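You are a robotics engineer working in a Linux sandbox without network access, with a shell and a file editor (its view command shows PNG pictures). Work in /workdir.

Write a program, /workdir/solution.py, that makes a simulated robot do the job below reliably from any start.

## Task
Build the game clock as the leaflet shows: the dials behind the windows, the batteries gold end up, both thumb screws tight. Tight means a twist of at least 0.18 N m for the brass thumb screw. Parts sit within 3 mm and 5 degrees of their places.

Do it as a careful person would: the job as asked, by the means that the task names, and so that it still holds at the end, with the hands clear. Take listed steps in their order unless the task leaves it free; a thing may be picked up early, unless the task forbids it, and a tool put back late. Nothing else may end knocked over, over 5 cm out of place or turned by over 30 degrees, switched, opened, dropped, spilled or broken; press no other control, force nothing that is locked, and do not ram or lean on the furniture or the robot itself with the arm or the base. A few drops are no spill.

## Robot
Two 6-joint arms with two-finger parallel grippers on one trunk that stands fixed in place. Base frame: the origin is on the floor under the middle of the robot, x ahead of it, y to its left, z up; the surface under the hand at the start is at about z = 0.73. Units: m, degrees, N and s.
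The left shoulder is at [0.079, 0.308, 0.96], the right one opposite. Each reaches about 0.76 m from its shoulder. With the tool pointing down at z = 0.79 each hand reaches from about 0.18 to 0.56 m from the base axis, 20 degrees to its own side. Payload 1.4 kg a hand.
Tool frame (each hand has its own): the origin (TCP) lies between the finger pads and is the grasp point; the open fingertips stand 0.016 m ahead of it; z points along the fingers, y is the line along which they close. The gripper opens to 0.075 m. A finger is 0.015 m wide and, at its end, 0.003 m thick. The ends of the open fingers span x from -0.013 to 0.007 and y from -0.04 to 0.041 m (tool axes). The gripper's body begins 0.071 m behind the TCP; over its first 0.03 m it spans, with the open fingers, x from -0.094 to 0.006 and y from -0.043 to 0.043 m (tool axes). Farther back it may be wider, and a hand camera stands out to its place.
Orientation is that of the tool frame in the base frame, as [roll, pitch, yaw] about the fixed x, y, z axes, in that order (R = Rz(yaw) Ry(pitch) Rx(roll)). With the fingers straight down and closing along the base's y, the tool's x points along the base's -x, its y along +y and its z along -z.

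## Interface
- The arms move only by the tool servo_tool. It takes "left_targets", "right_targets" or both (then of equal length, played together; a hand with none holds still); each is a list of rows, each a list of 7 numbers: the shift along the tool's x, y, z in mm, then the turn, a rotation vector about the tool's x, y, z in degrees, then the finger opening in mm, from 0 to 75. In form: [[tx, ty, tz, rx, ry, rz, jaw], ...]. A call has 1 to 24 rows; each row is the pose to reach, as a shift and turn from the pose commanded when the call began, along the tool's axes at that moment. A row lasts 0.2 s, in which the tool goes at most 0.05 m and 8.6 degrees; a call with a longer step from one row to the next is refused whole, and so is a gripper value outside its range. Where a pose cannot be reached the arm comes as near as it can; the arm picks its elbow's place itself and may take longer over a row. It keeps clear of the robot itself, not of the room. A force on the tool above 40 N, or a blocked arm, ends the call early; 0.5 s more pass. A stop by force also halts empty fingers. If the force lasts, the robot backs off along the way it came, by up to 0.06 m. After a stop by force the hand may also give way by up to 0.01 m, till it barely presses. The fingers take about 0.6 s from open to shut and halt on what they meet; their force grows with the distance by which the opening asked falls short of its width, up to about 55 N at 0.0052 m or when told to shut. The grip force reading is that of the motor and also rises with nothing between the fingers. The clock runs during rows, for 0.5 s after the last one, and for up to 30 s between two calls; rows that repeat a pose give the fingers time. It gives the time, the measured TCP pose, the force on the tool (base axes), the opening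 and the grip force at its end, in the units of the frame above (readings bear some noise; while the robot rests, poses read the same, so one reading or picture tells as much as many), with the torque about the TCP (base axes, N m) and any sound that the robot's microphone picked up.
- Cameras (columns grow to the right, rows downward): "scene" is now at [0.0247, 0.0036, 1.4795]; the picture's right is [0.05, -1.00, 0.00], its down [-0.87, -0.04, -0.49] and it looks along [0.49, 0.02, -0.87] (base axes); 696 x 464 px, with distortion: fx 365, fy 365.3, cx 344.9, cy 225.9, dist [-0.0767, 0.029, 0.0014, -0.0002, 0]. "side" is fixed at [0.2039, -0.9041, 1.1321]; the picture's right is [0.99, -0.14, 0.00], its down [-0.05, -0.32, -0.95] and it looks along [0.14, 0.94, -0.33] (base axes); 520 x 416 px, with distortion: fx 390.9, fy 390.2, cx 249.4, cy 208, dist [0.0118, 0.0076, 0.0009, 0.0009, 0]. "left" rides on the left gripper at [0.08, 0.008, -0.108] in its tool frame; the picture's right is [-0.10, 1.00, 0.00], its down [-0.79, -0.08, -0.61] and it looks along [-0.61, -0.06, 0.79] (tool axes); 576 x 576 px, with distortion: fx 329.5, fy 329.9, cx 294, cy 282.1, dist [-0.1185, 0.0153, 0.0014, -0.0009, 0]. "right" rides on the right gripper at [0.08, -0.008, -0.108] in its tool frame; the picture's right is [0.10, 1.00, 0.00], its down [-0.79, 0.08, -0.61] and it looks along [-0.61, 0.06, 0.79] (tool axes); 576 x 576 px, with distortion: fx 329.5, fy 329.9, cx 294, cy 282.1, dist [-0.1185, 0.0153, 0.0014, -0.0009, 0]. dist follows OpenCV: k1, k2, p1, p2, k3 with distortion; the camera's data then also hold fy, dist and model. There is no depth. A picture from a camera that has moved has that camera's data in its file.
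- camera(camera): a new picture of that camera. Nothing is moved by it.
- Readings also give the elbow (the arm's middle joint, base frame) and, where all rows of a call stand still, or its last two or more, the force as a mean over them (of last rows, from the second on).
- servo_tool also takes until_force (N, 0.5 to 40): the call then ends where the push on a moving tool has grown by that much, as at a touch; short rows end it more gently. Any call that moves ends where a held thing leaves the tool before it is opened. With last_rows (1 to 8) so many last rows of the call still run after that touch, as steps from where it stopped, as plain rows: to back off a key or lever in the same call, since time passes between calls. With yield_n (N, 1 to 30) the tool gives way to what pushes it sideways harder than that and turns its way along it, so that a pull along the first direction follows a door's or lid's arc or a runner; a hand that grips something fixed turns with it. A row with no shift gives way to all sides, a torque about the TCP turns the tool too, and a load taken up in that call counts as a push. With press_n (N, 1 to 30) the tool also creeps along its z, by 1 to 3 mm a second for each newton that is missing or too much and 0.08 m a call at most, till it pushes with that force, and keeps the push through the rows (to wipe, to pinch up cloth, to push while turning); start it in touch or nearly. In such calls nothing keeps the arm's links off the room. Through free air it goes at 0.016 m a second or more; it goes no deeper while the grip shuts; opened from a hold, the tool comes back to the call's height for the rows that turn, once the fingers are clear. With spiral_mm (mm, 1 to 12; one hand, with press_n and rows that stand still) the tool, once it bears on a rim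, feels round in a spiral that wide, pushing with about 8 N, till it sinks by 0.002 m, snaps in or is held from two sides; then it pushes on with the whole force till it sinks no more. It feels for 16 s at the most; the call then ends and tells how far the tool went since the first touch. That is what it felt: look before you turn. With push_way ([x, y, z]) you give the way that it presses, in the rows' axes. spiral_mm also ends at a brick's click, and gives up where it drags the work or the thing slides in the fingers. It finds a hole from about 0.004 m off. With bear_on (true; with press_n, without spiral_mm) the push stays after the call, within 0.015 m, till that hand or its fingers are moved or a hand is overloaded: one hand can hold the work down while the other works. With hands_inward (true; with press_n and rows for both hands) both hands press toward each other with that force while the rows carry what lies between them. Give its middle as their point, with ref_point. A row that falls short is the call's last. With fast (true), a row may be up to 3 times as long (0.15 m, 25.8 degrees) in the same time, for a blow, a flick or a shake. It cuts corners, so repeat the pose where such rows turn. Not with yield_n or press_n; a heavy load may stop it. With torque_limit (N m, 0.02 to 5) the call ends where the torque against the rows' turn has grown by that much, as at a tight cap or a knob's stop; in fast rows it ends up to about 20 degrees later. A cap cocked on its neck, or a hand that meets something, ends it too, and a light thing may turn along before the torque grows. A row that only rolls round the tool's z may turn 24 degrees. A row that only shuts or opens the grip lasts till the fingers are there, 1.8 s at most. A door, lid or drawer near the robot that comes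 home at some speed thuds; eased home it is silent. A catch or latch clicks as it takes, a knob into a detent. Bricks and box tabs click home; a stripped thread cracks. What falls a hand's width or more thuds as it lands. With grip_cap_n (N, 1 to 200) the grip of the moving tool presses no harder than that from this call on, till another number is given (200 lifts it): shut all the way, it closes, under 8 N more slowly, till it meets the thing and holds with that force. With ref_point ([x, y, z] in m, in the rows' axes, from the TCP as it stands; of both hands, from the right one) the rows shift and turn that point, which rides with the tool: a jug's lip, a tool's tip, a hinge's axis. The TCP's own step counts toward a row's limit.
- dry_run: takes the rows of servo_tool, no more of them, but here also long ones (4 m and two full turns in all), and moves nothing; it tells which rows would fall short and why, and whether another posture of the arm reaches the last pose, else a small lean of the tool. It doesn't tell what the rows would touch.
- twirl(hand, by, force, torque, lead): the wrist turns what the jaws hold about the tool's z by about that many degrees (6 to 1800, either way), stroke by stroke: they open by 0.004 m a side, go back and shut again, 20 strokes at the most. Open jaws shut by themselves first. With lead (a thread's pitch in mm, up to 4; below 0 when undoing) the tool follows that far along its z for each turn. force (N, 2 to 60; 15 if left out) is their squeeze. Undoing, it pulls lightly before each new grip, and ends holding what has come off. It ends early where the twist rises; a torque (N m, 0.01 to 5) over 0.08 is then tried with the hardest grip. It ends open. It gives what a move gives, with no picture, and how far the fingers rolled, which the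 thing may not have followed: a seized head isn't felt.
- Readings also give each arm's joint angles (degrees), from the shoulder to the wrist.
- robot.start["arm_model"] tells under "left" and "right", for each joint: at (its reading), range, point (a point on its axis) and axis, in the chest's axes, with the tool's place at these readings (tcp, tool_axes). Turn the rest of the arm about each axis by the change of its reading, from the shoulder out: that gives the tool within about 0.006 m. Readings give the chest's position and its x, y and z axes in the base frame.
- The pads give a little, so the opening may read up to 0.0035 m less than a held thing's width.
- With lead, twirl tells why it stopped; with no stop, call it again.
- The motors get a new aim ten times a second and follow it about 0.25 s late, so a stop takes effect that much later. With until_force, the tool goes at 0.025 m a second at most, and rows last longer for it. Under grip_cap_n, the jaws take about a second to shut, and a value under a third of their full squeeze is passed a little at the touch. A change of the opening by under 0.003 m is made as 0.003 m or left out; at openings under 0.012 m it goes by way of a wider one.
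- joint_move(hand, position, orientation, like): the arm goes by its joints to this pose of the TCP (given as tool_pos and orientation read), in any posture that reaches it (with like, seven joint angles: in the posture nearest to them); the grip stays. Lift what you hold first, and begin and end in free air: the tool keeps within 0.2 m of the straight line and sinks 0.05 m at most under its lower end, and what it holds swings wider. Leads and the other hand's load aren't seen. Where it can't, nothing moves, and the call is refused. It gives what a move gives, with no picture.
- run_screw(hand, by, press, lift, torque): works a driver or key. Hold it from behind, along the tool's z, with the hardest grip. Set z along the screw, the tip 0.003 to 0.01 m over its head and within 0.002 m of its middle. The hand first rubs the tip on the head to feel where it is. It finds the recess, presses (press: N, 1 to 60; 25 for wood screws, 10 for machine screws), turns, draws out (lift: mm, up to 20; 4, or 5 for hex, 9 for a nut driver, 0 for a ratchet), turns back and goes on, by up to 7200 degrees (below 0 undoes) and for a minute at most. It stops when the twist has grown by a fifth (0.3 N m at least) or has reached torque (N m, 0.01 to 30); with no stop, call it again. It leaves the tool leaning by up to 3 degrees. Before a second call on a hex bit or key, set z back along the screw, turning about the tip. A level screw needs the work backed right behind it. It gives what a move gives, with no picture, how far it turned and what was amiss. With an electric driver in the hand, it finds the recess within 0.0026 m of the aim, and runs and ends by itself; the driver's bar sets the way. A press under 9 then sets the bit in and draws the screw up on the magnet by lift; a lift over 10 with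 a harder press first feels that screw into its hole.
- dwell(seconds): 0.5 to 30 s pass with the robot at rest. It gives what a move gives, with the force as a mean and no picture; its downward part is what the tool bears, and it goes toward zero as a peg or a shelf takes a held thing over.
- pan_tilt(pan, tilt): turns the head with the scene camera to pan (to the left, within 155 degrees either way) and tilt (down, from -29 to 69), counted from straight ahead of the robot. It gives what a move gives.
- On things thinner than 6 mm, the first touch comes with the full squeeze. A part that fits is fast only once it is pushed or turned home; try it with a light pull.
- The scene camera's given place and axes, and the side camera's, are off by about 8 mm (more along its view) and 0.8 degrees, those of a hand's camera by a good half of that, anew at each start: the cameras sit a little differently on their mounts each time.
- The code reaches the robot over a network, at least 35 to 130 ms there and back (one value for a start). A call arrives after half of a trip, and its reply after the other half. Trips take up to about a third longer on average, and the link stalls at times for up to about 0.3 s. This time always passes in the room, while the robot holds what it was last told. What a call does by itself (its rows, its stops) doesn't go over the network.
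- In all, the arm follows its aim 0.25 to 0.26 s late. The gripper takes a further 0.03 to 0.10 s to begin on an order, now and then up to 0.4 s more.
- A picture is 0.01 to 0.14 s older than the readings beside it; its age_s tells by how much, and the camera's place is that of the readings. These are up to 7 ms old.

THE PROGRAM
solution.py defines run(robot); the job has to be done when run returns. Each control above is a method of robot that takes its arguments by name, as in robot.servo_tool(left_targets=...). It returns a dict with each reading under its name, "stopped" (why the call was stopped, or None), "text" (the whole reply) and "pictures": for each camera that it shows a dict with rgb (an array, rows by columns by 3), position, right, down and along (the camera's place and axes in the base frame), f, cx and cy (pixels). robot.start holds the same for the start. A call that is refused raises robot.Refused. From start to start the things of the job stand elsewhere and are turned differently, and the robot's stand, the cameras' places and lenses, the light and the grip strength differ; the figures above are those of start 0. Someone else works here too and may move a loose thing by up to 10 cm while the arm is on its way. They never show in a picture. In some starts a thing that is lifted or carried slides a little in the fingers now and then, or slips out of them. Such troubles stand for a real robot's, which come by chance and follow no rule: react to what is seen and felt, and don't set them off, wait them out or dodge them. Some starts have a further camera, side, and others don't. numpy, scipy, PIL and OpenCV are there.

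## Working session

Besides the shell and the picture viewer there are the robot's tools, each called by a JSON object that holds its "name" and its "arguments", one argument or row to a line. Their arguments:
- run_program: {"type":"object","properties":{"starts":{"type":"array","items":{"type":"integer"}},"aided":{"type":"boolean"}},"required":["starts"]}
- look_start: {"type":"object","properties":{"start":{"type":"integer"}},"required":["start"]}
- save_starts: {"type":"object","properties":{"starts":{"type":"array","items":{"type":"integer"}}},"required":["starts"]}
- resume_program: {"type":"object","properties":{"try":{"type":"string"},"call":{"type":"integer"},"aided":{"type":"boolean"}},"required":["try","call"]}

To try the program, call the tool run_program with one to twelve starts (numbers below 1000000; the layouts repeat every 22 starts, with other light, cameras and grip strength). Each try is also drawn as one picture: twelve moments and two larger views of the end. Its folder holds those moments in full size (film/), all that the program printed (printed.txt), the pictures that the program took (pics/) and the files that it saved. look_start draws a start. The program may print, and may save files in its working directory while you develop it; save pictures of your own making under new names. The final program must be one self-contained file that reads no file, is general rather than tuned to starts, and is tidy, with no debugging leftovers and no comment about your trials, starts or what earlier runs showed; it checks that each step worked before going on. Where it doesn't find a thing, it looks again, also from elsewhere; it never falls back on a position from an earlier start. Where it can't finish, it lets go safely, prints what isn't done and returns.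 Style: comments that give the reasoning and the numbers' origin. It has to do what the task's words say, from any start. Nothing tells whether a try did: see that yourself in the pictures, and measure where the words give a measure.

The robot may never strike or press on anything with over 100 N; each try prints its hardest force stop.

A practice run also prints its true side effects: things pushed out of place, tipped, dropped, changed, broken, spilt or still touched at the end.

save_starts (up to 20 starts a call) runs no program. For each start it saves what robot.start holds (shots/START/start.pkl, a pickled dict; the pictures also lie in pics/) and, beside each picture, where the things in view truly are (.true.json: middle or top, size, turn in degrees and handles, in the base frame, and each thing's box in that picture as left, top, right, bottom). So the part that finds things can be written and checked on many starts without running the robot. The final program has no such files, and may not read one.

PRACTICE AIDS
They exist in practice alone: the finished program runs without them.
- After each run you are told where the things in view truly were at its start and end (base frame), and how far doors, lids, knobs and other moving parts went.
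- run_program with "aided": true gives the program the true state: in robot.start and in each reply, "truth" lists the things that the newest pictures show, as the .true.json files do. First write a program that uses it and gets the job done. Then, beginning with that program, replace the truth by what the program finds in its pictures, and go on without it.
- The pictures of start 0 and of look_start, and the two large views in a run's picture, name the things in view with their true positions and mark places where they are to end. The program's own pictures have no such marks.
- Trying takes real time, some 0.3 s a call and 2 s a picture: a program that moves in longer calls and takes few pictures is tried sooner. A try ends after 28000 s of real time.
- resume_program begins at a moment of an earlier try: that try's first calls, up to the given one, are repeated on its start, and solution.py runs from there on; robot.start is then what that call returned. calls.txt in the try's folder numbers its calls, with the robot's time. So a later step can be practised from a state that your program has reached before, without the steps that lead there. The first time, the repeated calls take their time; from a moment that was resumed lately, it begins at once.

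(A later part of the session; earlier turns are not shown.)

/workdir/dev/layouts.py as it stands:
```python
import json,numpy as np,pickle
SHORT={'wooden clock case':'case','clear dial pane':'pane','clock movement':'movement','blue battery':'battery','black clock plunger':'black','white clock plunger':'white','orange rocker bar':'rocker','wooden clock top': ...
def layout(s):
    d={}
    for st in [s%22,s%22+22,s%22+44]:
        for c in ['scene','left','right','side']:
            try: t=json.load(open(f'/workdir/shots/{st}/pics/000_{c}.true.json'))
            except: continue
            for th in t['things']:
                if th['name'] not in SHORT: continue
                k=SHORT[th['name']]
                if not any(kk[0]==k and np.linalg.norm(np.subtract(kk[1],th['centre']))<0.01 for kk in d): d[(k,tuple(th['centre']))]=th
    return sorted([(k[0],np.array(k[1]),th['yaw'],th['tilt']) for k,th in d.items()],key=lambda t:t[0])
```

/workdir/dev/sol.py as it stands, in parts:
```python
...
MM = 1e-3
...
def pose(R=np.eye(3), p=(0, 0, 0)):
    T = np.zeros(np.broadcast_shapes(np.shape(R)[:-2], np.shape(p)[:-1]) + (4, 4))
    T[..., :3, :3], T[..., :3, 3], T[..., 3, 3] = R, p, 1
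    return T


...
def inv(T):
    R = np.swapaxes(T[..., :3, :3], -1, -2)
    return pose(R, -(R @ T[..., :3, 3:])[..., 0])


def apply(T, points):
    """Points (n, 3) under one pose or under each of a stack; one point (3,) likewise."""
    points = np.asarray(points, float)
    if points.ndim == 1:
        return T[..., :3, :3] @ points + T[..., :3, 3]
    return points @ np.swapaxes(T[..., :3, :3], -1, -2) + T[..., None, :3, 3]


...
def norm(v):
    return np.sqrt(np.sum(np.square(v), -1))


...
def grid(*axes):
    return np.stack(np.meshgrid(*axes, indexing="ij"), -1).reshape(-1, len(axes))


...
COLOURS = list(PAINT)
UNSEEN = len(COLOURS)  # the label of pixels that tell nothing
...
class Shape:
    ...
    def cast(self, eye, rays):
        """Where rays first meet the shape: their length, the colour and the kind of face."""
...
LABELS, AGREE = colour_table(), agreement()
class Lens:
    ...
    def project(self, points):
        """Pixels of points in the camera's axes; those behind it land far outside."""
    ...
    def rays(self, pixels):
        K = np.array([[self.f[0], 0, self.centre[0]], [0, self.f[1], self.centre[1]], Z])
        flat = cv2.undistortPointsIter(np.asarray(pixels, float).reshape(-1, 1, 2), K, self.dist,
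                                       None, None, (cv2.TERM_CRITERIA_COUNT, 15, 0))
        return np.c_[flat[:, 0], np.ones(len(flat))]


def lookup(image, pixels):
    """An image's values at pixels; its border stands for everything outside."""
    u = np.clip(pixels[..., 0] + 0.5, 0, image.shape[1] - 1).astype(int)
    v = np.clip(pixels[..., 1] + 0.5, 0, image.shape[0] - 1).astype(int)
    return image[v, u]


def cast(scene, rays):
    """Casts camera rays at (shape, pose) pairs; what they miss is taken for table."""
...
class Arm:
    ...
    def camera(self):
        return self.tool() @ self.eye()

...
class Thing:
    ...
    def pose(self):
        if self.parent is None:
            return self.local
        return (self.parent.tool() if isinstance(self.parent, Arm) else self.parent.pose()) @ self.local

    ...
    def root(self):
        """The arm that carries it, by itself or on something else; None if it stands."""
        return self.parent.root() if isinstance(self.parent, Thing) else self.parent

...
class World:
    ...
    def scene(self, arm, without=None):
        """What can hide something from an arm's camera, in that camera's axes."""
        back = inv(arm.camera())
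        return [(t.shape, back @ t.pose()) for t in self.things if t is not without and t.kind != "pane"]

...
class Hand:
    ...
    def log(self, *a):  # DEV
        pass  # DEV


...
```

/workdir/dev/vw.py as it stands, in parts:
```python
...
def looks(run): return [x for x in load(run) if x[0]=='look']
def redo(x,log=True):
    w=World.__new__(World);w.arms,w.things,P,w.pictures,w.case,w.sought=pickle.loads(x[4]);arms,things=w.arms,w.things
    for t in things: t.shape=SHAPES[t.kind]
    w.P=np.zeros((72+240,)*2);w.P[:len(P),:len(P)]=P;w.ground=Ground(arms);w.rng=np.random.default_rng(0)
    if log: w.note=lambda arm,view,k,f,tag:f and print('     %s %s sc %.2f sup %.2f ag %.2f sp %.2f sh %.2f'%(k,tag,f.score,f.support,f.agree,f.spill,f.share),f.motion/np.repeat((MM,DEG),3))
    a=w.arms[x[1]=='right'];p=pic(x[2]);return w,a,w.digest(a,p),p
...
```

```bash
cd /workdir/dev; cat vw.py; cat where.py; cat ed.py; ls -la --time-style=full-iso ../runs/031_start10/ | head -20; ls -la --time-style=full-iso ../runs/031_start10/c*.pkl | awk '{print $7,$9}' | sort | sed -n '1p;$p'; ls -la --time-style=full-iso ../runs/031_start1/c*.pkl | awk '{print $7,$9}' | sort | sed -n '1p;$p'; ls -la --time-style=full-iso ../runs/031_start0/c*.pkl | awk '{print $7,$9}' | sort | sed -n '1p;$p';ls -la --time-style=full-iso ../runs/031_start4/c*.pkl | awk '{print $7,$9}' | sort | sed -n '1p;$p'
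```

```text
"""vw.py run idx... : re-digests logged looks from their snapshots. idx may be n or n:x0,y0,size (crop)"""
from rr import *
def looks(run): return [x for x in load(run) if x[0]=='look']
def redo(x,log=True):
    w=World.__new__(World);w.arms,w.things,P,w.pictures,w.case,w.sought=pickle.loads(x[4]);arms,things=w.arms,w.things
    for t in things: t.shape=SHAPES[t.kind]
    w.P=np.zeros((72+240,)*2);w.P[:len(P),:len(P)]=P;w.ground=Ground(arms);w.rng=np.random.default_rng(0)
    if log: w.note=lambda arm,view,k,f,tag:f and print('     %s %s sc %.2f sup %.2f ag %.2f sp %.2f sh %.2f'%(k,tag,f.score,f.support,f.agree,f.spill,f.share),f.motion/np.repeat((MM,DEG),3))
    a=w.arms[x[1]=='right'];p=pic(x[2]);return w,a,w.digest(a,p),p
def tile(ims,n=3):
    ims=ims+[0*ims[0]]*(-len(ims)%n) if len(ims)>n else ims
    return np.vstack([np.hstack(ims[i:i+n]) for i in range(0,len(ims),n)])
if __name__=='__main__':
    L=looks(sys.argv[1]);print(len(L),'looks');ims=[];raw='raw' in sys.argv;quiet='q' in sys.argv
    for s in sys.argv[2:]:
        if s in('raw','q'): continue
        i,*c=s.split(':');print('look',i);w,a,v,p=redo(L[int(i)],not quiet)
        x0,y0,n=map(int,c[0].split(',')) if c else (0,0,576);k=576/n
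        im=cv2.resize(bright(p['rgb'],v.exposure),None,fx=k,fy=k,interpolation=cv2.INTER_CUBIC) if raw else draw(w,a,v,p['rgb'],k)
        ims.append(cv2.resize(im[int(y0*k):int(y0*k)+(576 if c else 480),int(x0*k):int(x0*k)+576],(576,576 if c else 480)))
    save('a',tile(ims))
"""where.py run x y z [size] : crops of all looks that show a point (estimated frame), with overlays"""
from vw import *
L=looks(sys.argv[1]);p0=np.array(list(map(float,sys.argv[2:5])));size=float(sys.argv[5]) if len(sys.argv)>5 else .06;ims=[]
lo,hi=(map(int,sys.argv[6].split('-')) if len(sys.argv)>6 else (0,999))
for i,x in enumerate(L):
    if not lo<=i<=hi: continue
    arms=pickle.loads(x[4])[0];a=arms[x[1]=='right'];c=apply(inv(a.camera()),p0);uv=a.lens.project(c)
    if c[2]<.03 or lookup(a.mask(a.width,0),uv): continue
    p=pic(x[2]);v=View(p,a.lens,a.exposure);n=int(size*330/c[2])
    im=np.vstack([cv2.resize(cv2.getRectSubPix(I,(2*n,2*n),tuple(map(float,uv))),(160,160),interpolation=cv2.INTER_CUBIC) for I in(bright(p['rgb'],v.exposure),labels(v))])
    cv2.putText(im,'%d %s %.2f'%(i,x[1][0],c[2]),(2,12),0,.45,(255,255,255));ims.append(im)
save('a',tile(ims[:30],10))
def sub(f,a,b,n=1):
    f='/workdir/src/'+f if '/' not in f else f
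    s=open(f).read(); assert s.count(a)>=1,(f,a); open(f,'w').write(s.replace(a,b,n))
def between(f,a,b,new):
    """replaces from a up to (not including) b; b=None: to the end"""
    f='/workdir/src/'+f if '/' not in f else f
    s=open(f).read(); i=s.index(a); j=s.index(b,i+1) if b else len(s); open(f,'w').write(s[:i]+new+s[j:])
total 473900
drwxr-xr-x  4 agent agent      4096 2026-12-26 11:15:17.991054176 +0000 .
drwxr-xr-x 57 agent agent      4096 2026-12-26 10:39:30.674975694 +0000 ..
-rw-r--r--  1 agent agent   4763293 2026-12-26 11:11:30.619045866 +0000 c1011.pkl
-rw-r--r--  1 agent agent   4763288 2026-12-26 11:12:47.463048675 +0000 c1058.pkl
-rw-r--r--  1 agent agent   4763266 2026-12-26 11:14:05.679051533 +0000 c1108.pkl
-rw-r--r--  1 agent agent   4785066 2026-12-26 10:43:48.779033708 +0000 c123.pkl
-rw-r--r--  1 agent agent   4785203 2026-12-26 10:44:34.718986806 +0000 c154.pkl
-rw-r--r--  1 agent agent   4785525 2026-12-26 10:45:06.173090865 +0000 c177.pkl
-rw-r--r--  1 agent agent   4785873 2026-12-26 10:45:39.838989186 +0000 c199.pkl
-rw-r--r--  1 agent agent   4786185 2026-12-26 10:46:15.758990499 +0000 c221.pkl
-rw-r--r--  1 agent agent   4762388 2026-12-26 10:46:48.598991699 +0000 c244.pkl
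-rw-r--r--  1 agent agent   4762553 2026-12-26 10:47:08.766992436 +0000 c257.pkl
-rw-r--r--  1 agent agent   4762888 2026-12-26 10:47:47.966993869 +0000 c279.pkl
-rw-r--r--  1 agent agent   4763199 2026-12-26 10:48:17.115235924 +0000 c299.pkl
-rw-r--r--  1 agent agent   4763536 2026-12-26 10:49:02.159403679 +0000 c326.pkl
-rw-r--r--  1 agent agent   4763858 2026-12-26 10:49:40.302997975 +0000 c352.pkl
-rw-r--r--  1 agent agent   4763860 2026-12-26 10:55:02.039009734 +0000 c464.pkl
-rw-r--r--  1 agent agent   4784357 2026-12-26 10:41:28.078979985 +0000 c47.pkl
-rw-r--r--  1 agent agent   4763286 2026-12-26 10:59:51.387701512 +0000 c575.pkl
10:41:28.078979985 ../runs/031_start10/c47.pkl
11:14:05.679051533 ../runs/031_start10/c1108.pkl
10:41:35.274980248 ../runs/031_start1/c46.pkl
11:05:01.919031659 ../runs/031_start1/c714.pkl
10:41:35.456582295 ../runs/031_start0/c49.pkl
11:12:16.853389709 ../runs/031_start0/c1042.pkl
10:41:29.200777048 ../runs/031_start4/c46.pkl
11:08:52.067531375 ../runs/031_start4/c857.pkl
```

```bash
cd /workdir/dev; cat rr.py | head -50; python vw.py 031_start10 121 122 123 124 128 131 | grep -v "new" | cut -c1-140
```

```text
"""reading and replaying rec.pkl"""
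import os; os.environ['OMP_NUM_THREADS']='1'; os.environ['OPENBLAS_NUM_THREADS']='1'
import pickle,glob
from rp import *
def load(run):
    d=(glob.glob(f'/workdir/runs/{run}')+glob.glob(f'/workdir/runs/{run}*'))[0];f=open(d+'/rec.pkl','rb');L=[]
    while True:
        try: L.append(pickle.load(f))
        except (EOFError,pickle.UnpicklingError): return L
def pic(p): return dict(p,rgb=cv2.imdecode(p['rgb'],1))
def play(run,each=None,log=False,limit=999,L=None):
    L=L or load(run);w=World(L[0][1]);n=0
    if log: w.note=lambda arm,view,k,f,tag:f and print('     %s %s sc %.2f sup %.2f ag %.2f sp %.2f sh %.2f'%(k,tag,f.score,f.support,f.agree,f.spill,f.share))
    for x in L:
        if x[0]=='read':
            for a in w.arms: q=a.q;a.read(x[1]);w.moved(a,norm(a.q-q))
        if x[0]=='look':
            a=w.arms[x[1]=='right'];p=pic(x[2])
            for b,s in zip(w.arms,x[3]): b.side=s
            if log: print('view',n)
            v=w.digest(a,p);n+=1
            if each: each(w,a,v,p)
            if n>=limit: break
    return w
def gmap(w):
    g=w.ground;im=np.zeros(g.SIZE+(3,),np.uint8);im[g.room>0]=(60,60,60);im[g.inside>0]=(0,90,90);im[g.bare>0]=(0,160,160);im[(g.strange>0)&(g.bare==0)]+=np.uint8((90,0,0));im[g.free<0,2]=220
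    im=cv2.resize(im,None,fx=3,fy=3,interpolation=0)
    for t in w.things:
        p=(apply(t.pose(),t.shape.body)[:,1::-1]-g.CORNER[::-1])/g.CELL*3+1
        cv2.polylines(im,[cv2.convexHull(p.astype(np.int32))],True,(255,255,0))
    return np.ascontiguousarray(im[::-1,::-1])
331 looks
look 121
     closed case old sc 0.79 sup 0.79 ag 0.89 sp 0.00 sh 0.82 [-0.13  0.93  0.05  0.08  0.    0.09]
     pane holder old sc 0.96 sup 0.96 ag 0.92 sp 0.00 sh 0.12 [ 0.53  1.25 -1.16  0.18 -0.02  0.08]
     holder old sc 0.92 sup 0.92 ag 0.72 sp 0.01 sh 0.49 [-0.13  1.05 -0.35  0.11  0.02  0.1 ]
     holder old sc 0.96 sup 0.96 ag 0.72 sp 0.00 sh 0.48 [ 0.01  0.27  0.06  0.   -0.01  0.03]
     rocker rest old sc 1.00 sup 1.00 ag 0.91 sp 0.00 sh 0.52 [ 0.01  0.23 -0.09  0.02 -0.01 -0.03]
     white plunger old sc 1.00 sup 1.00 ag 0.91 sp 0.00 sh 0.83 [ 0.11  0.53 -0.22  0.09  0.09  0.04]
     black plunger old sc 0.62 sup 0.62 ag 0.94 sp 0.00 sh 0.88 [ 3.82  0.14 -2.75  3.28 -0.05  0.21]
     screw old sc 0.86 sup 0.86 ag 0.55 sp 0.00 sh 0.93 [ 0.21  0.33  0.4  -0.07 -0.33  0.18]
     screw old sc 0.67 sup 0.67 ag 0.57 sp 0.00 sh 1.00 [ 0.01  0.56  0.88 -0.17 -0.19 -0.21]
     closed case old sc 0.80 sup 0.80 ag 0.89 sp 0.00 sh 0.81 [-0.19  0.37  0.13  0.05 -0.02 -0.11]
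     pane holder old sc 0.96 sup 0.96 ag 0.95 sp 0.02 sh 0.13 [-0.12  0.88 -0.86  0.17  0.07  0.03]
     holder old sc 0.94 sup 0.94 ag 0.76 sp 0.00 sh 0.48 [-0.47  0.71 -0.15  0.04  0.07  0.1 ]
     holder old sc 0.96 sup 0.96 ag 0.73 sp 0.00 sh 0.48 [-0.03 -0.25 -0.17  0.    0.01 -0.03]
     rocker rest old sc 0.98 sup 0.98 ag 0.91 sp 0.00 sh 0.52 [ 0.01 -0.02  0.   -0.01 -0.    0.  ]
     black plunger old sc 0.62 sup 0.62 ag 0.94 sp 0.00 sh 0.88 [ 3.87  0.33 -2.88  3.24 -0.03 -0.09]
     screw old sc 0.65 sup 0.65 ag 0.57 sp 0.00 sh 1.00 [ 0.05  0.46  0.56 -0.2  -0.17 -0.19]
     black plunger old sc 0.69 sup 0.69 ag 0.94 sp 0.00 sh 0.88 [ 4.24  0.43 -3.09  3.59 -0.42  1.03]
     screw old sc 0.62 sup 0.62 ag 0.57 sp 0.00 sh 1.00 [ 0.28  0.05  2.04 -2.51 -1.38 -0.08]
look 122
     closed case old sc 0.85 sup 0.85 ag 0.94 sp 0.00 sh 0.38 [ 0.99 -0.64  0.67 -0.19  0.02 -0.01]
     pane holder old sc 0.98 sup 0.98 ag 0.99 sp 0.00 sh 0.76 [ 0.94 -0.53  0.01 -0.04  0.01  0.22]
     holder old sc 0.96 sup 0.96 ag 0.89 sp 0.00 sh 0.88 [ 0.15 -0.42 -0.65 -0.02  0.02 -0.03]
     white plunger old sc 0.97 sup 0.97 ag 0.99 sp 0.00 sh 1.00 [-0.1   0.11  0.2  -0.04  0.07  0.01]
     screw old sc 0.05 sup 0.76 ag -0.17 sp 0.00 sh 1.00 [ 0.19  0.24  0.25  0.22 -0.28  0.11]
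     closed case old sc 0.90 sup 0.90 ag 0.93 sp 0.00 sh 0.39 [-0.17  0.13  0.46 -0.06  0.09 -0.18]
     screw old sc 0.01 sup 0.71 ag -0.16 sp 0.00 sh 1.00 [ 0.14  0.21  0.18  0.21 -0.26  0.03]
     screw old sc 0.15 sup 0.84 ag -0.14 sp 0.00 sh 1.00 [-2.34 -0.34  3.79  0.39  0.45 -0.11]
look 123
     closed case old sc 0.87 sup 0.87 ag 0.96 sp 0.00 sh 0.39 [-1.74 -0.42  0.98 -0.12  0.16 -0.14]
     pane holder old sc 0.95 sup 0.95 ag 0.99 sp 0.00 sh 0.74 [-1.47  0.51 -0.37  0.07  0.08 -0.17]
     holder old sc 0.95 sup 0.95 ag 0.90 sp 0.00 sh 0.84 [-0.9   0.53 -0.01  0.07  0.12 -0.06]
     white plunger old sc 0.98 sup 0.98 ag 0.97 sp 0.00 sh 1.00 [-0.77 -0.32  0.06  0.04 -0.02 -0.08]
     screw old sc 0.14 sup 0.60 ag 0.09 sp 0.00 sh 0.99 [ 0.17  0.31  0.27  0.25 -0.33  0.17]
     closed case old sc 0.92 sup 0.92 ag 0.96 sp 0.00 sh 0.39 [-0.04  0.02  0.51 -0.07  0.03 -0.06]
     pane holder old sc 0.95 sup 0.95 ag 0.99 sp 0.00 sh 0.74 [-0.12  0.12 -0.31  0.05  0.02 -0.05]
     screw old sc 0.18 sup 0.64 ag 0.09 sp 0.00 sh 0.99 [ 0.13  0.25  0.11  0.23 -0.31  0.04]
     screw old sc 0.30 sup 0.77 ag 0.08 sp 0.00 sh 0.99 [-2.72  0.02  3.35  0.85  1.06  0.  ]
look 124
     closed case old sc 0.96 sup 0.96 ag 0.94 sp 0.00 sh 0.39 [ 2.16 -0.56  0.5  -0.13 -0.09 -0.05]
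     pane holder old sc 1.00 sup 1.00 ag 0.99 sp 0.00 sh 0.70 [ 0.91 -0.36 -0.18 -0.01  0.01  0.22]
     holder old sc 0.98 sup 0.98 ag 0.90 sp 0.00 sh 0.80 [-0.03 -0.51 -0.38 -0.06  0.03  0.14]
     white plunger old sc 1.00 sup 1.00 ag 0.96 sp 0.00 sh 1.00 [ 1.13 -0.18  0.42 -0.02  0.07  0.1 ]
     screw old sc 0.27 sup 0.74 ag 0.08 sp 0.00 sh 0.99 [ 0.12  0.23  0.35  0.37 -0.35  0.05]
     closed case old sc 0.92 sup 0.92 ag 0.96 sp 0.00 sh 0.39 [ 0.08  0.39  0.19 -0.01 -0.   -0.28]
     pane holder old sc 1.00 sup 1.00 ag 0.99 sp 0.00 sh 0.70 [ 0.1   0.15 -0.53  0.09  0.05 -0.01]
     screw old sc 0.26 sup 0.74 ag 0.07 sp 0.00 sh 0.99 [ 0.1   0.27  0.45  0.34 -0.33  0.03]
     screw old sc 0.27 sup 0.75 ag 0.08 sp 0.00 sh 0.99 [ 0.14  0.87  0.81  1.53 -1.07 -0.03]
look 128
     closed case old sc 0.95 sup 0.95 ag 0.95 sp 0.00 sh 0.38 [ 0.51 -0.45  0.66 -0.08  0.01  0.15]
     pane holder old sc 0.95 sup 0.95 ag 1.00 sp 0.00 sh 0.70 [-0.42 -0.33 -0.06 -0.03  0.08  0.03]
     holder old sc 0.97 sup 0.97 ag 0.91 sp 0.00 sh 0.79 [-0.73 -0.31 -0.26 -0.04  0.12  0.04]
     white plunger old sc 1.00 sup 1.00 ag 0.96 sp 0.00 sh 1.00 [ 0.37  0.63  0.18 -0.01  0.03  0.08]
     screw old sc 0.23 sup 0.70 ag 0.08 sp 0.00 sh 0.99 [ 0.15  0.05  0.58  0.26 -0.39 -0.05]
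     closed case old sc 0.91 sup 0.91 ag 0.95 sp 0.00 sh 0.38 [ 0.02 -0.31  0.37 -0.04 -0.01  0.04]
     pane holder old sc 0.95 sup 0.95 ag 1.00 sp 0.00 sh 0.70 [-0.02  0.15 -0.49  0.08  0.05 -0.04]
     screw old sc 0.25 sup 0.72 ag 0.08 sp 0.00 sh 0.99 [ 0.15  0.12  0.45  0.28 -0.39 -0.  ]
     screw old sc 0.25 sup 0.72 ag 0.07 sp 0.00 sh 0.99 [ 0.68  0.42  0.51  0.89 -1.63  0.  ]
look 131
     closed case old sc 0.85 sup 0.85 ag 0.96 sp 0.00 sh 0.40 [-0.18 -0.07  0.32 -0.05  0.04 -0.28]
     pane holder old sc 0.97 sup 0.97 ag 0.98 sp 0.00 sh 0.68 [-0.47  0.54 -0.34  0.07 -0.01 -0.09]
     holder old sc 0.78 sup 0.78 ag 0.87 sp 0.00 sh 0.96 [-0.28  0.61 -0.01  0.09  0.04 -0.01]
     white plunger old sc 0.98 sup 0.98 ag 0.96 sp 0.00 sh 1.00 [-0.58  0.08  0.42  0.    0.04 -0.02]
     screw old sc -0.03 sup 0.87 ag -0.35 sp 0.00 sh 1.00 [ 0.09 -0.34 -0.04  0.1  -0.34 -0.36]
     closed case old sc 0.85 sup 0.85 ag 0.97 sp 0.00 sh 0.40 [ 0.14 -0.21  0.09 -0.09 -0.06 -0.23]
     pane holder old sc 1.00 sup 1.00 ag 0.97 sp 0.00 sh 0.68 [ 0.44  1.31 -0.65  0.19 -0.03  0.05]
     holder old sc 0.74 sup 0.74 ag 0.87 sp 0.00 sh 0.95 [ 0.   -0.17 -0.15  0.    0.01  0.02]
     screw old sc -0.04 sup 0.87 ag -0.36 sp 0.00 sh 1.00 [ 0.1  -0.02 -0.05  0.1  -0.33 -0.02]
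     screw old sc -0.07 sup 0.84 ag -0.36 sp 0.00 sh 1.00 [-1.4  -0.27  2.38  0.19 -0.45 -0.29]
```

View /workdir/v/a.png

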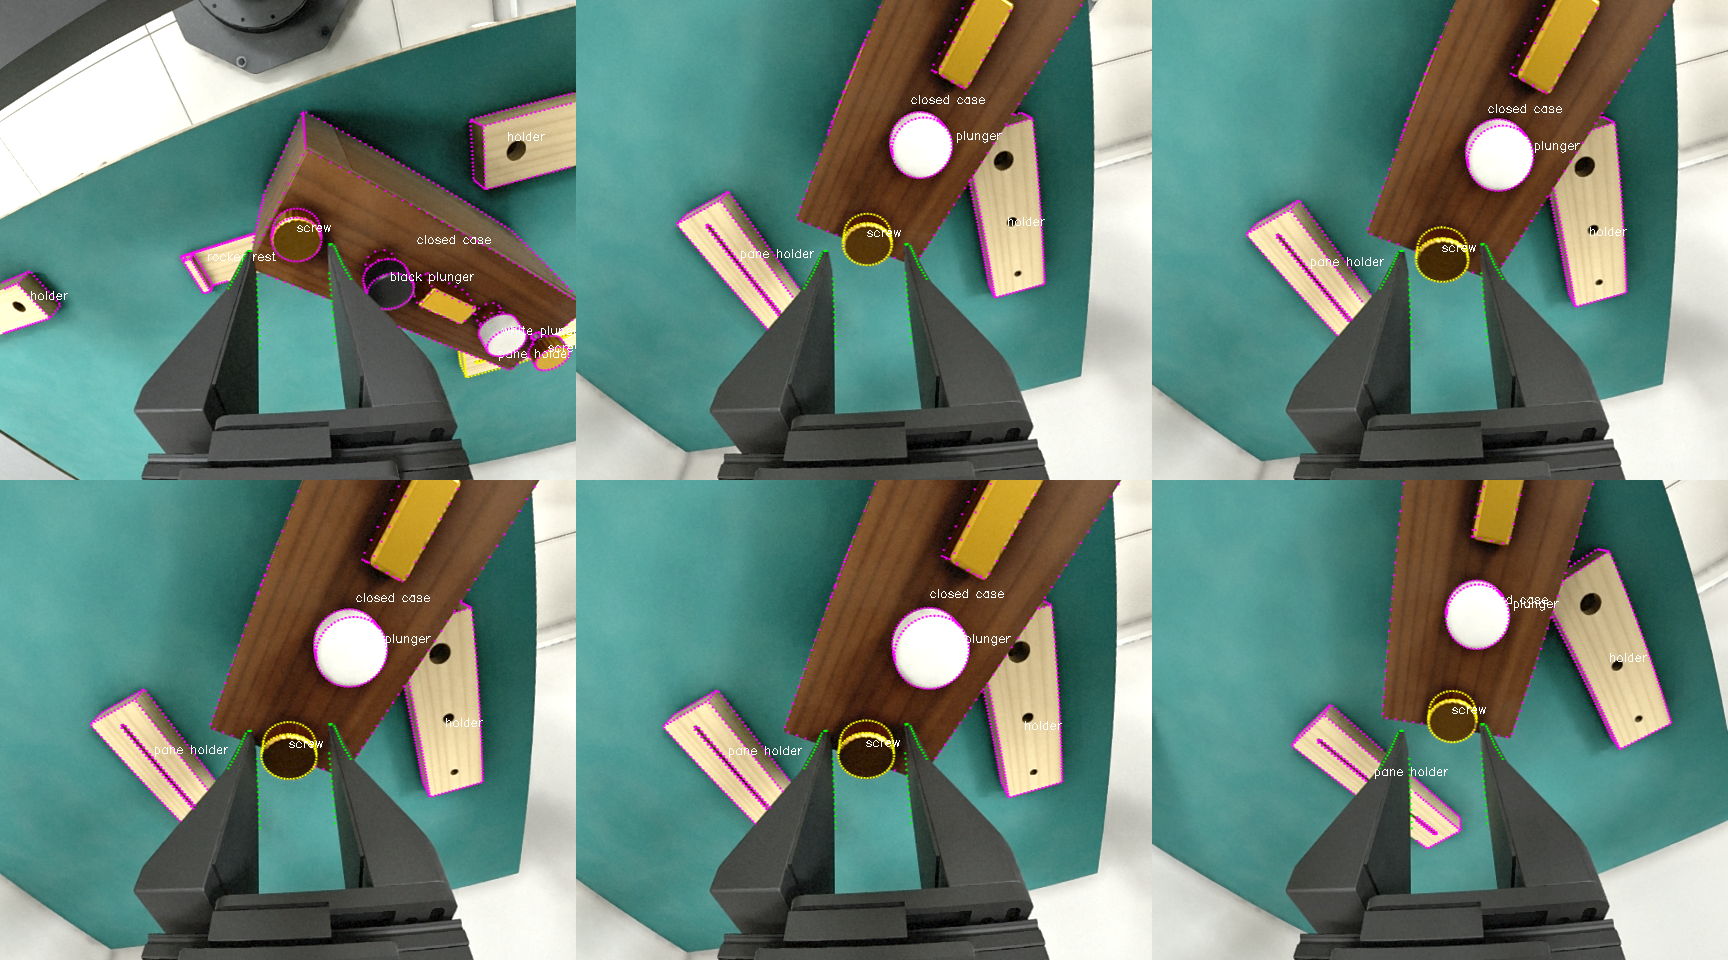

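```bash
cd /workdir/dev; cat rp.py | head -60; cat > col.py <<'E'
"""col.py run... : label statistics on each model colour, for things whose edges fit"""
from vw import *
import collections
S=collections.defaultdict(list)
for run in sys.argv[1:]:
    L=looks(run)
    for i,x in enumerate(L[:175]):
        if i<18 or i%2: continue
        w,a,v,p=redo(x,False)
        rgb=cv2.GaussianBlur(p['rgb'].astype(np.float32),(0,0),.7);h,wd=rgb.shape[:2];g=rgb[-h//10:,2*wd//5:3*wd//5].mean((0,1));rgb*=g[1]/g;lg=np.log(rgb+8)
        F=np.dstack([lg[...,0]-lg[...,1],lg[...,2]-lg[...,1],lg[...,1]-np.log(v.exposure+8)])
        for t in w.things:
            if t.kind not in('screw','white plunger','black plunger','battery','rocker'): continue
            T=inv(a.camera())@t.pose()
            if norm(T[:3,3])>.3: continue
            px=a.lens.project(apply(T,t.shape.body));lo,hi=px.min(0),px.max(0)
            if lo.min()<0 or hi.max()>575: continue
            G=grid(np.linspace(lo[0],hi[0],24),np.linspace(lo[1],hi[1],24));rays=a.lens.rays(G)
            d,c,f=cast([(t.shape,T)],rays);b=cast(w.scene(a,t),rays)[0];lab=lookup(v.labels,G)
            ok=(d<9)&(d<b+MM)&(lab!=UNSEEN)
            if ok.sum()<60: continue
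            where='hand' if t.root() else 'case' if t.parent else 'table'
            for cc in set(c[ok]):
                m=ok&(c==cc)
                if m.sum()>40: S[t.kind,COLOURS[cc],where].append((run,i,np.median(lookup(F,G[m]),0),np.bincount(lab[m],minlength=UNSEEN)/m.sum(),AGREE[cc,lab[m]].mean()))
pickle.dump(dict(S),open('col.pkl','wb'))
for k,v in sorted(S.items()):
    H=np.mean([x[3] for x in v],0);ag=np.array([x[4] for x in v])
    print(k,len(v),'agree p10 %.2f med %.2f'%tuple(np.percentile(ag,[10,50])),{COLOURS[j]:round(H[j],2) for j in np.argsort(-H)[:4] if H[j]>.03})
    for x in sorted(v,key=lambda x:x[4])[:4]:
        if x[4]<.4: print('      ',x[0],x[1],x[2].round(2),COLOURS[x[3].argmax()],round(x[4],2))
E
python col.py 031_start0 031_start1 031_start10 2>&1 | sed 's/np.float64//g'
```

```text
"""replay old-style logs through the World"""
import sys,glob,pickle,time,cv2,numpy as np
from sol import *
import sol
from layouts import layout
np.set_printoptions(precision=2,suppress=True,linewidth=200)
K={'black':'black plunger','white':'white plunger','rest':'rocker rest','stand':'pane holder'}
BANDS=np.array([.25,.8,.55,.5,.45,.35])*DEG
def save(f,im): cv2.imwrite('/workdir/v/'+f+'.png',np.ascontiguousarray(im[...,::-1]))
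def bright(rgb,ex): return np.clip((rgb/(ex*2.3))**.7*255,0,255).astype(np.uint8)
def draw(w,arm,view,rgb,s=1,box=None):
    im=cv2.resize(bright(rgb,view.exposure),None,fx=s,fy=s,interpolation=cv2.INTER_CUBIC)
    for t in w.things:
        T=inv(arm.camera())@t.pose();m=view.marks(t.shape,T,w.scene(arm,t));uv=arm.lens.project(apply(T,m[0]))
        for u,v in uv: cv2.circle(im,(int(((u+.5)*s-.5)*16),int(((v+.5)*s-.5)*16)),8,(255,0,255) if t.seen==w.pictures else (255,255,0),-1,cv2.LINE_AA,4)
        if len(uv): cv2.putText(im,t.kind,tuple((uv.mean(0)*s).astype(int)),0,.4,(255,255,255))
    if arm.gauged:
      T=inv(arm.eye())
      for u,v in arm.lens.project(apply(T,arm.finger_marks(T)[0])): cv2.circle(im,(int(((u+.5)*s-.5)*16),int(((v+.5)*s-.5)*16)),8,(0,255,0),-1,cv2.LINE_AA,4)
    return im
def labels(view): return np.array(list(PAINT.values())+[(90,0,90)],np.uint8)[view.labels]
def compare(w,s,verbose=True,L=None):
    L=L or layout(s);used=[];bad=[]
    prs=[(t.middle(),c) for k,c,_,_ in L for t in w.named(K.get(k,k)) if norm(t.middle()-c)<.03]
    G=np.eye(4)
    if len(prs)>2:
        A,B=np.array(prs).transpose(1,0,2)
        for _ in range(3):
            a,b=A-A.mean(0),B-B.mean(0);R=about(Z,np.arctan2(np.cross(a,b)[:,2].sum(),(a*b)[:,:2].sum()));G=pose(R,(B.mean(0)-R@A.mean(0))*(1,1,0))
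            e=norm(apply(G,A)-B);m=e<max(2.5*np.median(e),.002);A,B=A[m],B[m]
    for k,c,yaw,tilt in L:
        k=K.get(k,k);C=[t for t in w.named(k)]
        t=min(C,key=lambda t:norm(t.middle()-c)) if C else None
        if t is None or norm(t.middle()-c)>.03: bad.append('MISS %s'%k);continue
        used.append(t);T=G@t.pose();y=np.degrees(np.arctan2(T[1,0],T[0,0]));per=360 if k in('case','movement') else 180
        dy=0 if k in ROUND else (y-yaw+per/2)%per-per/2;dt=np.degrees(angle_between(T[:3,2],Z))-tilt;d=(apply(G,t.middle())-c)*1000
        line='%s %s yaw %.1f tilt %.1f b%d'%(k,np.round(d,1),dy,dt,t.belief)
        if verbose: print('  ',line)
        elif norm(d)>3 or abs(dy)>2 or abs(dt)>4: bad.append(line)
    bad+=['FALSE %s %s b%d'%(t.kind,t.middle(),t.belief) for t in w.things if t not in used]
    return bad
def replay(run,each=None,log=False,limit=999):
    S,L=pickle.load(open(glob.glob(f'/workdir/runs/{run}*')[0]+'/log.pkl','rb'));w=World(S);n=0
    if log: w.note=lambda arm,view,t,T,*a:print('     ',t.kind,np.round(a[:4],2),a[4] and 'new')
    for name,k,r,cmd in L:
        if 'time_s' in r:
            for a in w.arms:
                q=a.q;a.read(r);w.moved(a,norm(a.q-q));a.side=np.clip(np.nan_to_num(solve(a.base,pose(cmd[a.name][1],cmd[a.name][0]))-a.q)/BANDS*2,-1,1)
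        if name=='camera' and k['camera']!='scene':
            a=w.arms[k['camera']=='right'];p=r['pictures'][a.name]
            if log: print('view',n)
            v=w.digest(a,p);n+=1
            if each: each(w,a,v,p)
            if n>=limit: break
    return w
if __name__=='__main__':
    ims=[];t0=time.time()
    w=replay('004',lambda w,a,v,p:ims.append(np.hstack([draw(w,a,v,p['rgb'])[:390],labels(v)[:390:2,::2].repeat(2,0)])),log=True,limit=6)
    print(time.time()-t0);print(compare(w,4));print(w.arms[0].errors[0]/DEG,w.arms[0].errors[5]*np.r_[[1000]*3,[57.3]*3],w.arms[0].gauged)
    save('a',np.vstack([np.hstack(ims[i:i+2]) for i in(0,2,4)]))
('battery', 'blue', 'hand') 9 agree p10 0.73 med 0.92 {'blue': (0.9), 'dark': (0.06)}
('battery', 'blue', 'table') 13 agree p10 0.47 med 0.88 {'blue': (0.91), 'table': (0.08)}
       031_start10 32 [-1.11  0.49 -0.39] blue 0.21
       031_start10 34 [-1.06  0.5  -0.4 ] blue 0.38
('battery', 'brass', 'case') 7 agree p10 0.36 med 0.50 {'brass': (0.64), 'wood': (0.2), 'orange': (0.11), 'pine': (0.04)}
       031_start0 66 [ 0.37 -0.99 -0.51] brass 0.35
       031_start1 88 [ 0.34 -0.94 -0.44] brass 0.36
('battery', 'brass', 'hand') 9 agree p10 -0.39 med 0.66 {'brass': (0.61), 'orange': (0.19), 'wood': (0.09), 'pine': (0.04)}
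       031_start10 66 [ 0.88 -0.98 -0.92] orange -0.4
       031_start0 66 [ 0.8  -1.26 -0.88] orange -0.38
       031_start1 82 [ 0.49 -0.96 -1.14] orange -0.24
       031_start10 58 [ 0.36 -1.04 -0.51] brass 0.37
('battery', 'brass', 'table') 13 agree p10 0.64 med 0.73 {'brass': (0.81), 'pine': (0.11), 'table': (0.05)}
('black plunger', 'dark', 'case') 39 agree p10 0.80 med 0.86 {'dark': (0.89), 'wood': (0.11)}
('black plunger', 'dark', 'hand') 7 agree p10 0.89 med 0.91 {'dark': (0.94), 'wood': (0.05)}
('black plunger', 'dark', 'table') 11 agree p10 0.80 med 0.84 {'dark': (0.9), 'table': (0.09)}
('black plunger', 'steel', 'hand') 1 agree p10 0.00 med 0.00 {'wood': (0.82), 'dark': (0.16)}
       031_start0 86 [ 0.23 -0.28 -0.72] wood 0.0
('rocker', 'orange', 'case') 11 agree p10 0.71 med 0.96 {'orange': (0.91), 'brass': (0.04), 'red': (0.03)}
('rocker', 'orange', 'hand') 5 agree p10 0.70 med 0.77 {'orange': (0.74), 'brass': (0.15), 'wood': (0.08)}
('rocker', 'orange', 'table') 6 agree p10 0.62 med 0.84 {'orange': (0.78), 'brass': (0.13), 'wood': (0.07)}
('screw', 'brass', 'case') 36 agree p10 -0.26 med 0.38 {'brass': (0.55), 'wood': (0.26), 'orange': (0.15)}
       031_start0 134 [ 0.47 -0.52 -1.  ] wood -0.4
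       031_start10 118 [ 0.47 -0.92 -1.14] orange -0.32
       031_start10 116 [ 0.48 -0.91 -1.14] orange -0.31
       031_start0 132 [ 0.48 -0.5  -1.29] wood -0.3
('screw', 'brass', 'hand') 20 agree p10 0.64 med 0.80 {'brass': (0.85), 'pine': (0.06), 'wood': (0.05), 'orange': (0.03)}
('screw', 'brass', 'table') 35 agree p10 0.78 med 0.92 {'brass': (0.9), 'pine': (0.05)}
       031_start0 46 [ 0.28 -0.81 -0.82] brass 0.26
('screw', 'thread', 'hand') 2 agree p10 0.92 med 1.05 {'dark': (0.63), 'white': (0.24), 'pine': (0.04), 'table': (0.04)}
('screw', 'thread', 'table') 14 agree p10 0.62 med 0.79 {'dark': (0.68), 'white': (0.14), 'table': (0.12), 'wood': (0.03)}
       031_start1 124 [-0.12 -0.05 -0.45] dark 0.32
('white plunger', 'steel', 'hand') 2 agree p10 0.00 med 0.00 {'wood': (0.38), 'table': (0.22), 'dark': (0.18), 'pine': (0.12)}
       031_start10 92 [-0.17 -0.07 -0.19] table 0.0
       031_start10 94 [ 0.37 -0.33 -0.99] wood 0.0
('white plunger', 'steel', 'table') 3 agree p10 0.00 med 0.00 {'table': (0.97), 'dark': (0.03)}
       031_start10 62 [-0.8  -0.03 -0.7 ] table 0.0
       031_start10 64 [-0.84 -0.03 -0.73] table 0.0
       031_start10 82 [-0.87 -0.07 -0.61] table 0.0
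('white plunger', 'white', 'case') 33 agree p10 0.64 med 0.90 {'white': (0.92), 'dark': (0.06)}
       031_start0 124 [0.01 0.05 0.16] white 0.08
       031_start0 122 [0.   0.06 0.24] white 0.23
('white plunger', 'white', 'hand') 4 agree p10 0.07 med 0.30 {'white': (0.63), 'dark': (0.34)}
       031_start0 94 [-0.01  0.01  0.17] white 0.03
       031_start1 126 [ 0.01 -0.04  0.31] white 0.15
('white plunger', 'white', 'table') 12 agree p10 0.29 med 0.86 {'white': (0.87), 'dark': (0.11)}
       031_start1 124 [-0.   -0.03  0.25] white 0.29
       031_start10 64 [-0.03 -0.01  0.38] white 0.29
       031_start10 62 [-0.03 -0.01  0.34] white 0.32
```

```bash
cd /workdir/dev; python vw.py 031_start0 115 116 120 126 127 128 129 132 134  | grep "look\|case old\|screw old" | cut -c1-140
```

```text
317 looks
look 115
     closed case old sc 0.80 sup 0.80 ag 0.91 sp 0.00 sh 0.43 [ 0.42 -0.43  1.01 -0.05  0.06  0.02]
     screw old sc 0.92 sup 0.92 ag 0.71 sp 0.00 sh 0.83 [ 1.2   0.07 -0.9   0.25 -1.75 -0.01]
     screw old sc 0.64 sup 0.64 ag 0.91 sp 0.00 sh 1.00 [ 0.46 -0.51  0.96 -0.14 -0.47 -0.06]
     closed case old sc 0.80 sup 0.80 ag 0.91 sp 0.00 sh 0.43 [ 0.43 -0.43  1.02 -0.05  0.06  0.02]
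     screw old sc 0.62 sup 0.62 ag 0.91 sp 0.00 sh 1.00 [ 0.17 -0.06 -0.22 -0.02 -0.58 -0.  ]
     screw old sc 0.60 sup 0.60 ag 0.91 sp 0.00 sh 1.00 [ 0.38 -0.18 -0.23 -0.22 -1.03  0.32]
look 116
     closed case old sc 0.66 sup 0.81 ag 0.80 sp 0.10 sh 0.25 [-1.52 -1.19  0.68 -0.15  0.14  0.04]
     screw old sc 0.70 sup 0.70 ag 0.73 sp 0.00 sh 0.83 [ 0.45 -0.05 -0.1  -0.01 -0.04 -0.  ]
     closed case old sc 0.66 sup 0.81 ag 0.80 sp 0.10 sh 0.25 [-1.52 -1.18  0.68 -0.15  0.14  0.03]
     screw old sc 0.70 sup 0.70 ag 0.73 sp 0.00 sh 0.83 [ 0.46 -0.06 -0.1  -0.02 -0.04 -0.  ]
     screw old sc 0.64 sup 0.64 ag 0.70 sp 0.00 sh 0.82 [-4.29  0.2   1.24  0.09  2.84  0.01]
look 120
     closed case old sc 0.55 sup 0.69 ag 0.83 sp 0.09 sh 0.27 [-0.35 -1.27  0.34 -0.12  0.01  0.02]
     screw old sc 0.67 sup 0.67 ag 0.73 sp 0.00 sh 0.83 [ 0.16 -0.02 -0.05 -0.01 -0.09 -0.  ]
     closed case old sc 0.55 sup 0.70 ag 0.83 sp 0.09 sh 0.27 [-0.36 -1.3   0.35 -0.12  0.01  0.03]
     screw old sc 0.67 sup 0.67 ag 0.73 sp 0.00 sh 0.83 [ 0.16 -0.02 -0.05 -0.01 -0.09 -0.  ]
     screw old sc 0.70 sup 0.70 ag 0.72 sp 0.00 sh 0.84 [ 0.6  -0.08 -0.18 -0.06 -0.19 -0.01]
look 126
     closed case old sc 0.77 sup 0.77 ag 0.87 sp 0.00 sh 0.66 [ 0.7  -0.79  0.32 -0.05 -0.07 -0.09]
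     screw old sc 0.50 sup 0.74 ag 0.31 sp 0.00 sh 0.99 [-0.07 -0.1   0.21  0.29  0.09  0.1 ]
     closed case old sc 0.75 sup 0.75 ag 0.87 sp 0.00 sh 0.65 [-0.02 -0.37  0.56 -0.01 -0.05  0.01]
     screw old sc 0.48 sup 0.71 ag 0.31 sp 0.00 sh 0.99 [-0.05 -0.04  0.13  0.28  0.1   0.09]
     screw old sc 0.44 sup 0.71 ag 0.29 sp 0.00 sh 0.99 [ 1.21 -1.64  3.16  0.62 -0.51  0.05]
look 127
     closed case old sc 0.71 sup 0.71 ag 0.88 sp 0.00 sh 0.59 [ 0.46  1.36  1.37  0.14 -0.16 -0.58]
     screw old sc 0.12 sup 0.87 ag -0.19 sp 0.00 sh 0.98 [ 0.01  0.43  0.18  0.3   0.14 -0.11]
     closed case old sc 0.71 sup 0.71 ag 0.88 sp 0.00 sh 0.59 [-0.01 -0.76  0.39 -0.03 -0.03 -0.56]
     screw old sc 0.12 sup 0.87 ag -0.20 sp 0.00 sh 0.98 [ 0.03  0.47 -0.05  0.31  0.13 -0.13]
     screw old sc 0.15 sup 0.90 ag -0.19 sp 0.00 sh 0.99 [-0.46  1.66 -0.42  2.08  0.93  0.06]
look 128
     closed case old sc 0.70 sup 0.70 ag 0.85 sp 0.00 sh 0.60 [-0.02  1.72  1.16  0.15 -0.12 -0.63]
     screw old sc 0.62 sup 0.89 ag 0.28 sp 0.00 sh 0.98 [-0.1   1.3   2.19 -0.16 -0.19 -0.13]
     closed case old sc 0.61 sup 0.68 ag 0.86 sp 0.00 sh 0.60 [-1.01  1.87 -0.05 -0.02 -0.02 -0.53]
     screw old sc 0.60 sup 0.85 ag 0.30 sp 0.00 sh 0.98 [ 0.03  1.11  2.25 -0.11 -0.1  -0.25]
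     screw old sc 0.63 sup 0.85 ag 0.33 sp 0.00 sh 0.99 [-1.22  3.27  0.02  1.13  0.65 -0.02]
look 129
     closed case old sc 0.74 sup 0.77 ag 0.86 sp 0.00 sh 0.60 [-1.4   2.13  0.52  0.2   0.03 -1.19]
     screw old sc 0.84 sup 0.96 ag 0.43 sp 0.00 sh 0.98 [-0.67  1.63  3.23 -0.38 -0.17 -0.26]
     closed case old sc 0.20 sup 0.58 ag 0.87 sp 0.00 sh 0.59 [-1.29  1.04 -0.72  0.07  0.11 -0.74]
look 132
     closed case old sc 0.08 sup 0.08 ag 0.77 sp 0.00 sh 0.59 [ 0.12 -0.15 -0.19 -0.02  0.02  0.53]
     screw old sc -0.36 sup 0.36 ag -0.18 sp 0.00 sh 0.99 [-0.19 -1.17 -3.38 -0.1  -0.03  0.32]
     closed case old sc 0.08 sup 0.08 ag 0.76 sp 0.00 sh 0.58 [-0.39  0.84 -0.68  0.02  0.08  0.52]
     screw old sc -0.44 sup 0.29 ag -0.18 sp 0.00 sh 0.99 [-0.04 -1.11 -3.05 -0.09 -0.02  0.37]
     screw old sc -0.32 sup 0.31 ag -0.08 sp 0.00 sh 0.99 [ 1.5  -0.88 -2.23  1.49  3.54  0.02]
look 134
     closed case old sc 0.12 sup 0.12 ag 0.81 sp 0.00 sh 0.47 [ 0.25 -0.85 -0.59 -0.04  0.06 -0.1 ]
     screw old sc -0.74 sup 0.13 ag -0.32 sp 0.00 sh 0.99 [ 0.19 -0.55 -1.99 -0.1  -0.03  0.2 ]
     closed case old sc 0.07 sup 0.07 ag 0.80 sp 0.00 sh 0.49 [ 0.08 -0.63  0.01 -0.01 -0.    0.36]
     screw old sc -0.75 sup 0.13 ag -0.32 sp 0.00 sh 0.99 [ 0.16 -0.48 -1.94 -0.1  -0.03  0.16]
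     screw old sc -0.37 sup 0.30 ag -0.12 sp 0.00 sh 1.00 [ 3.72  0.66 -2.25  1.11  3.27 -0.11]
```

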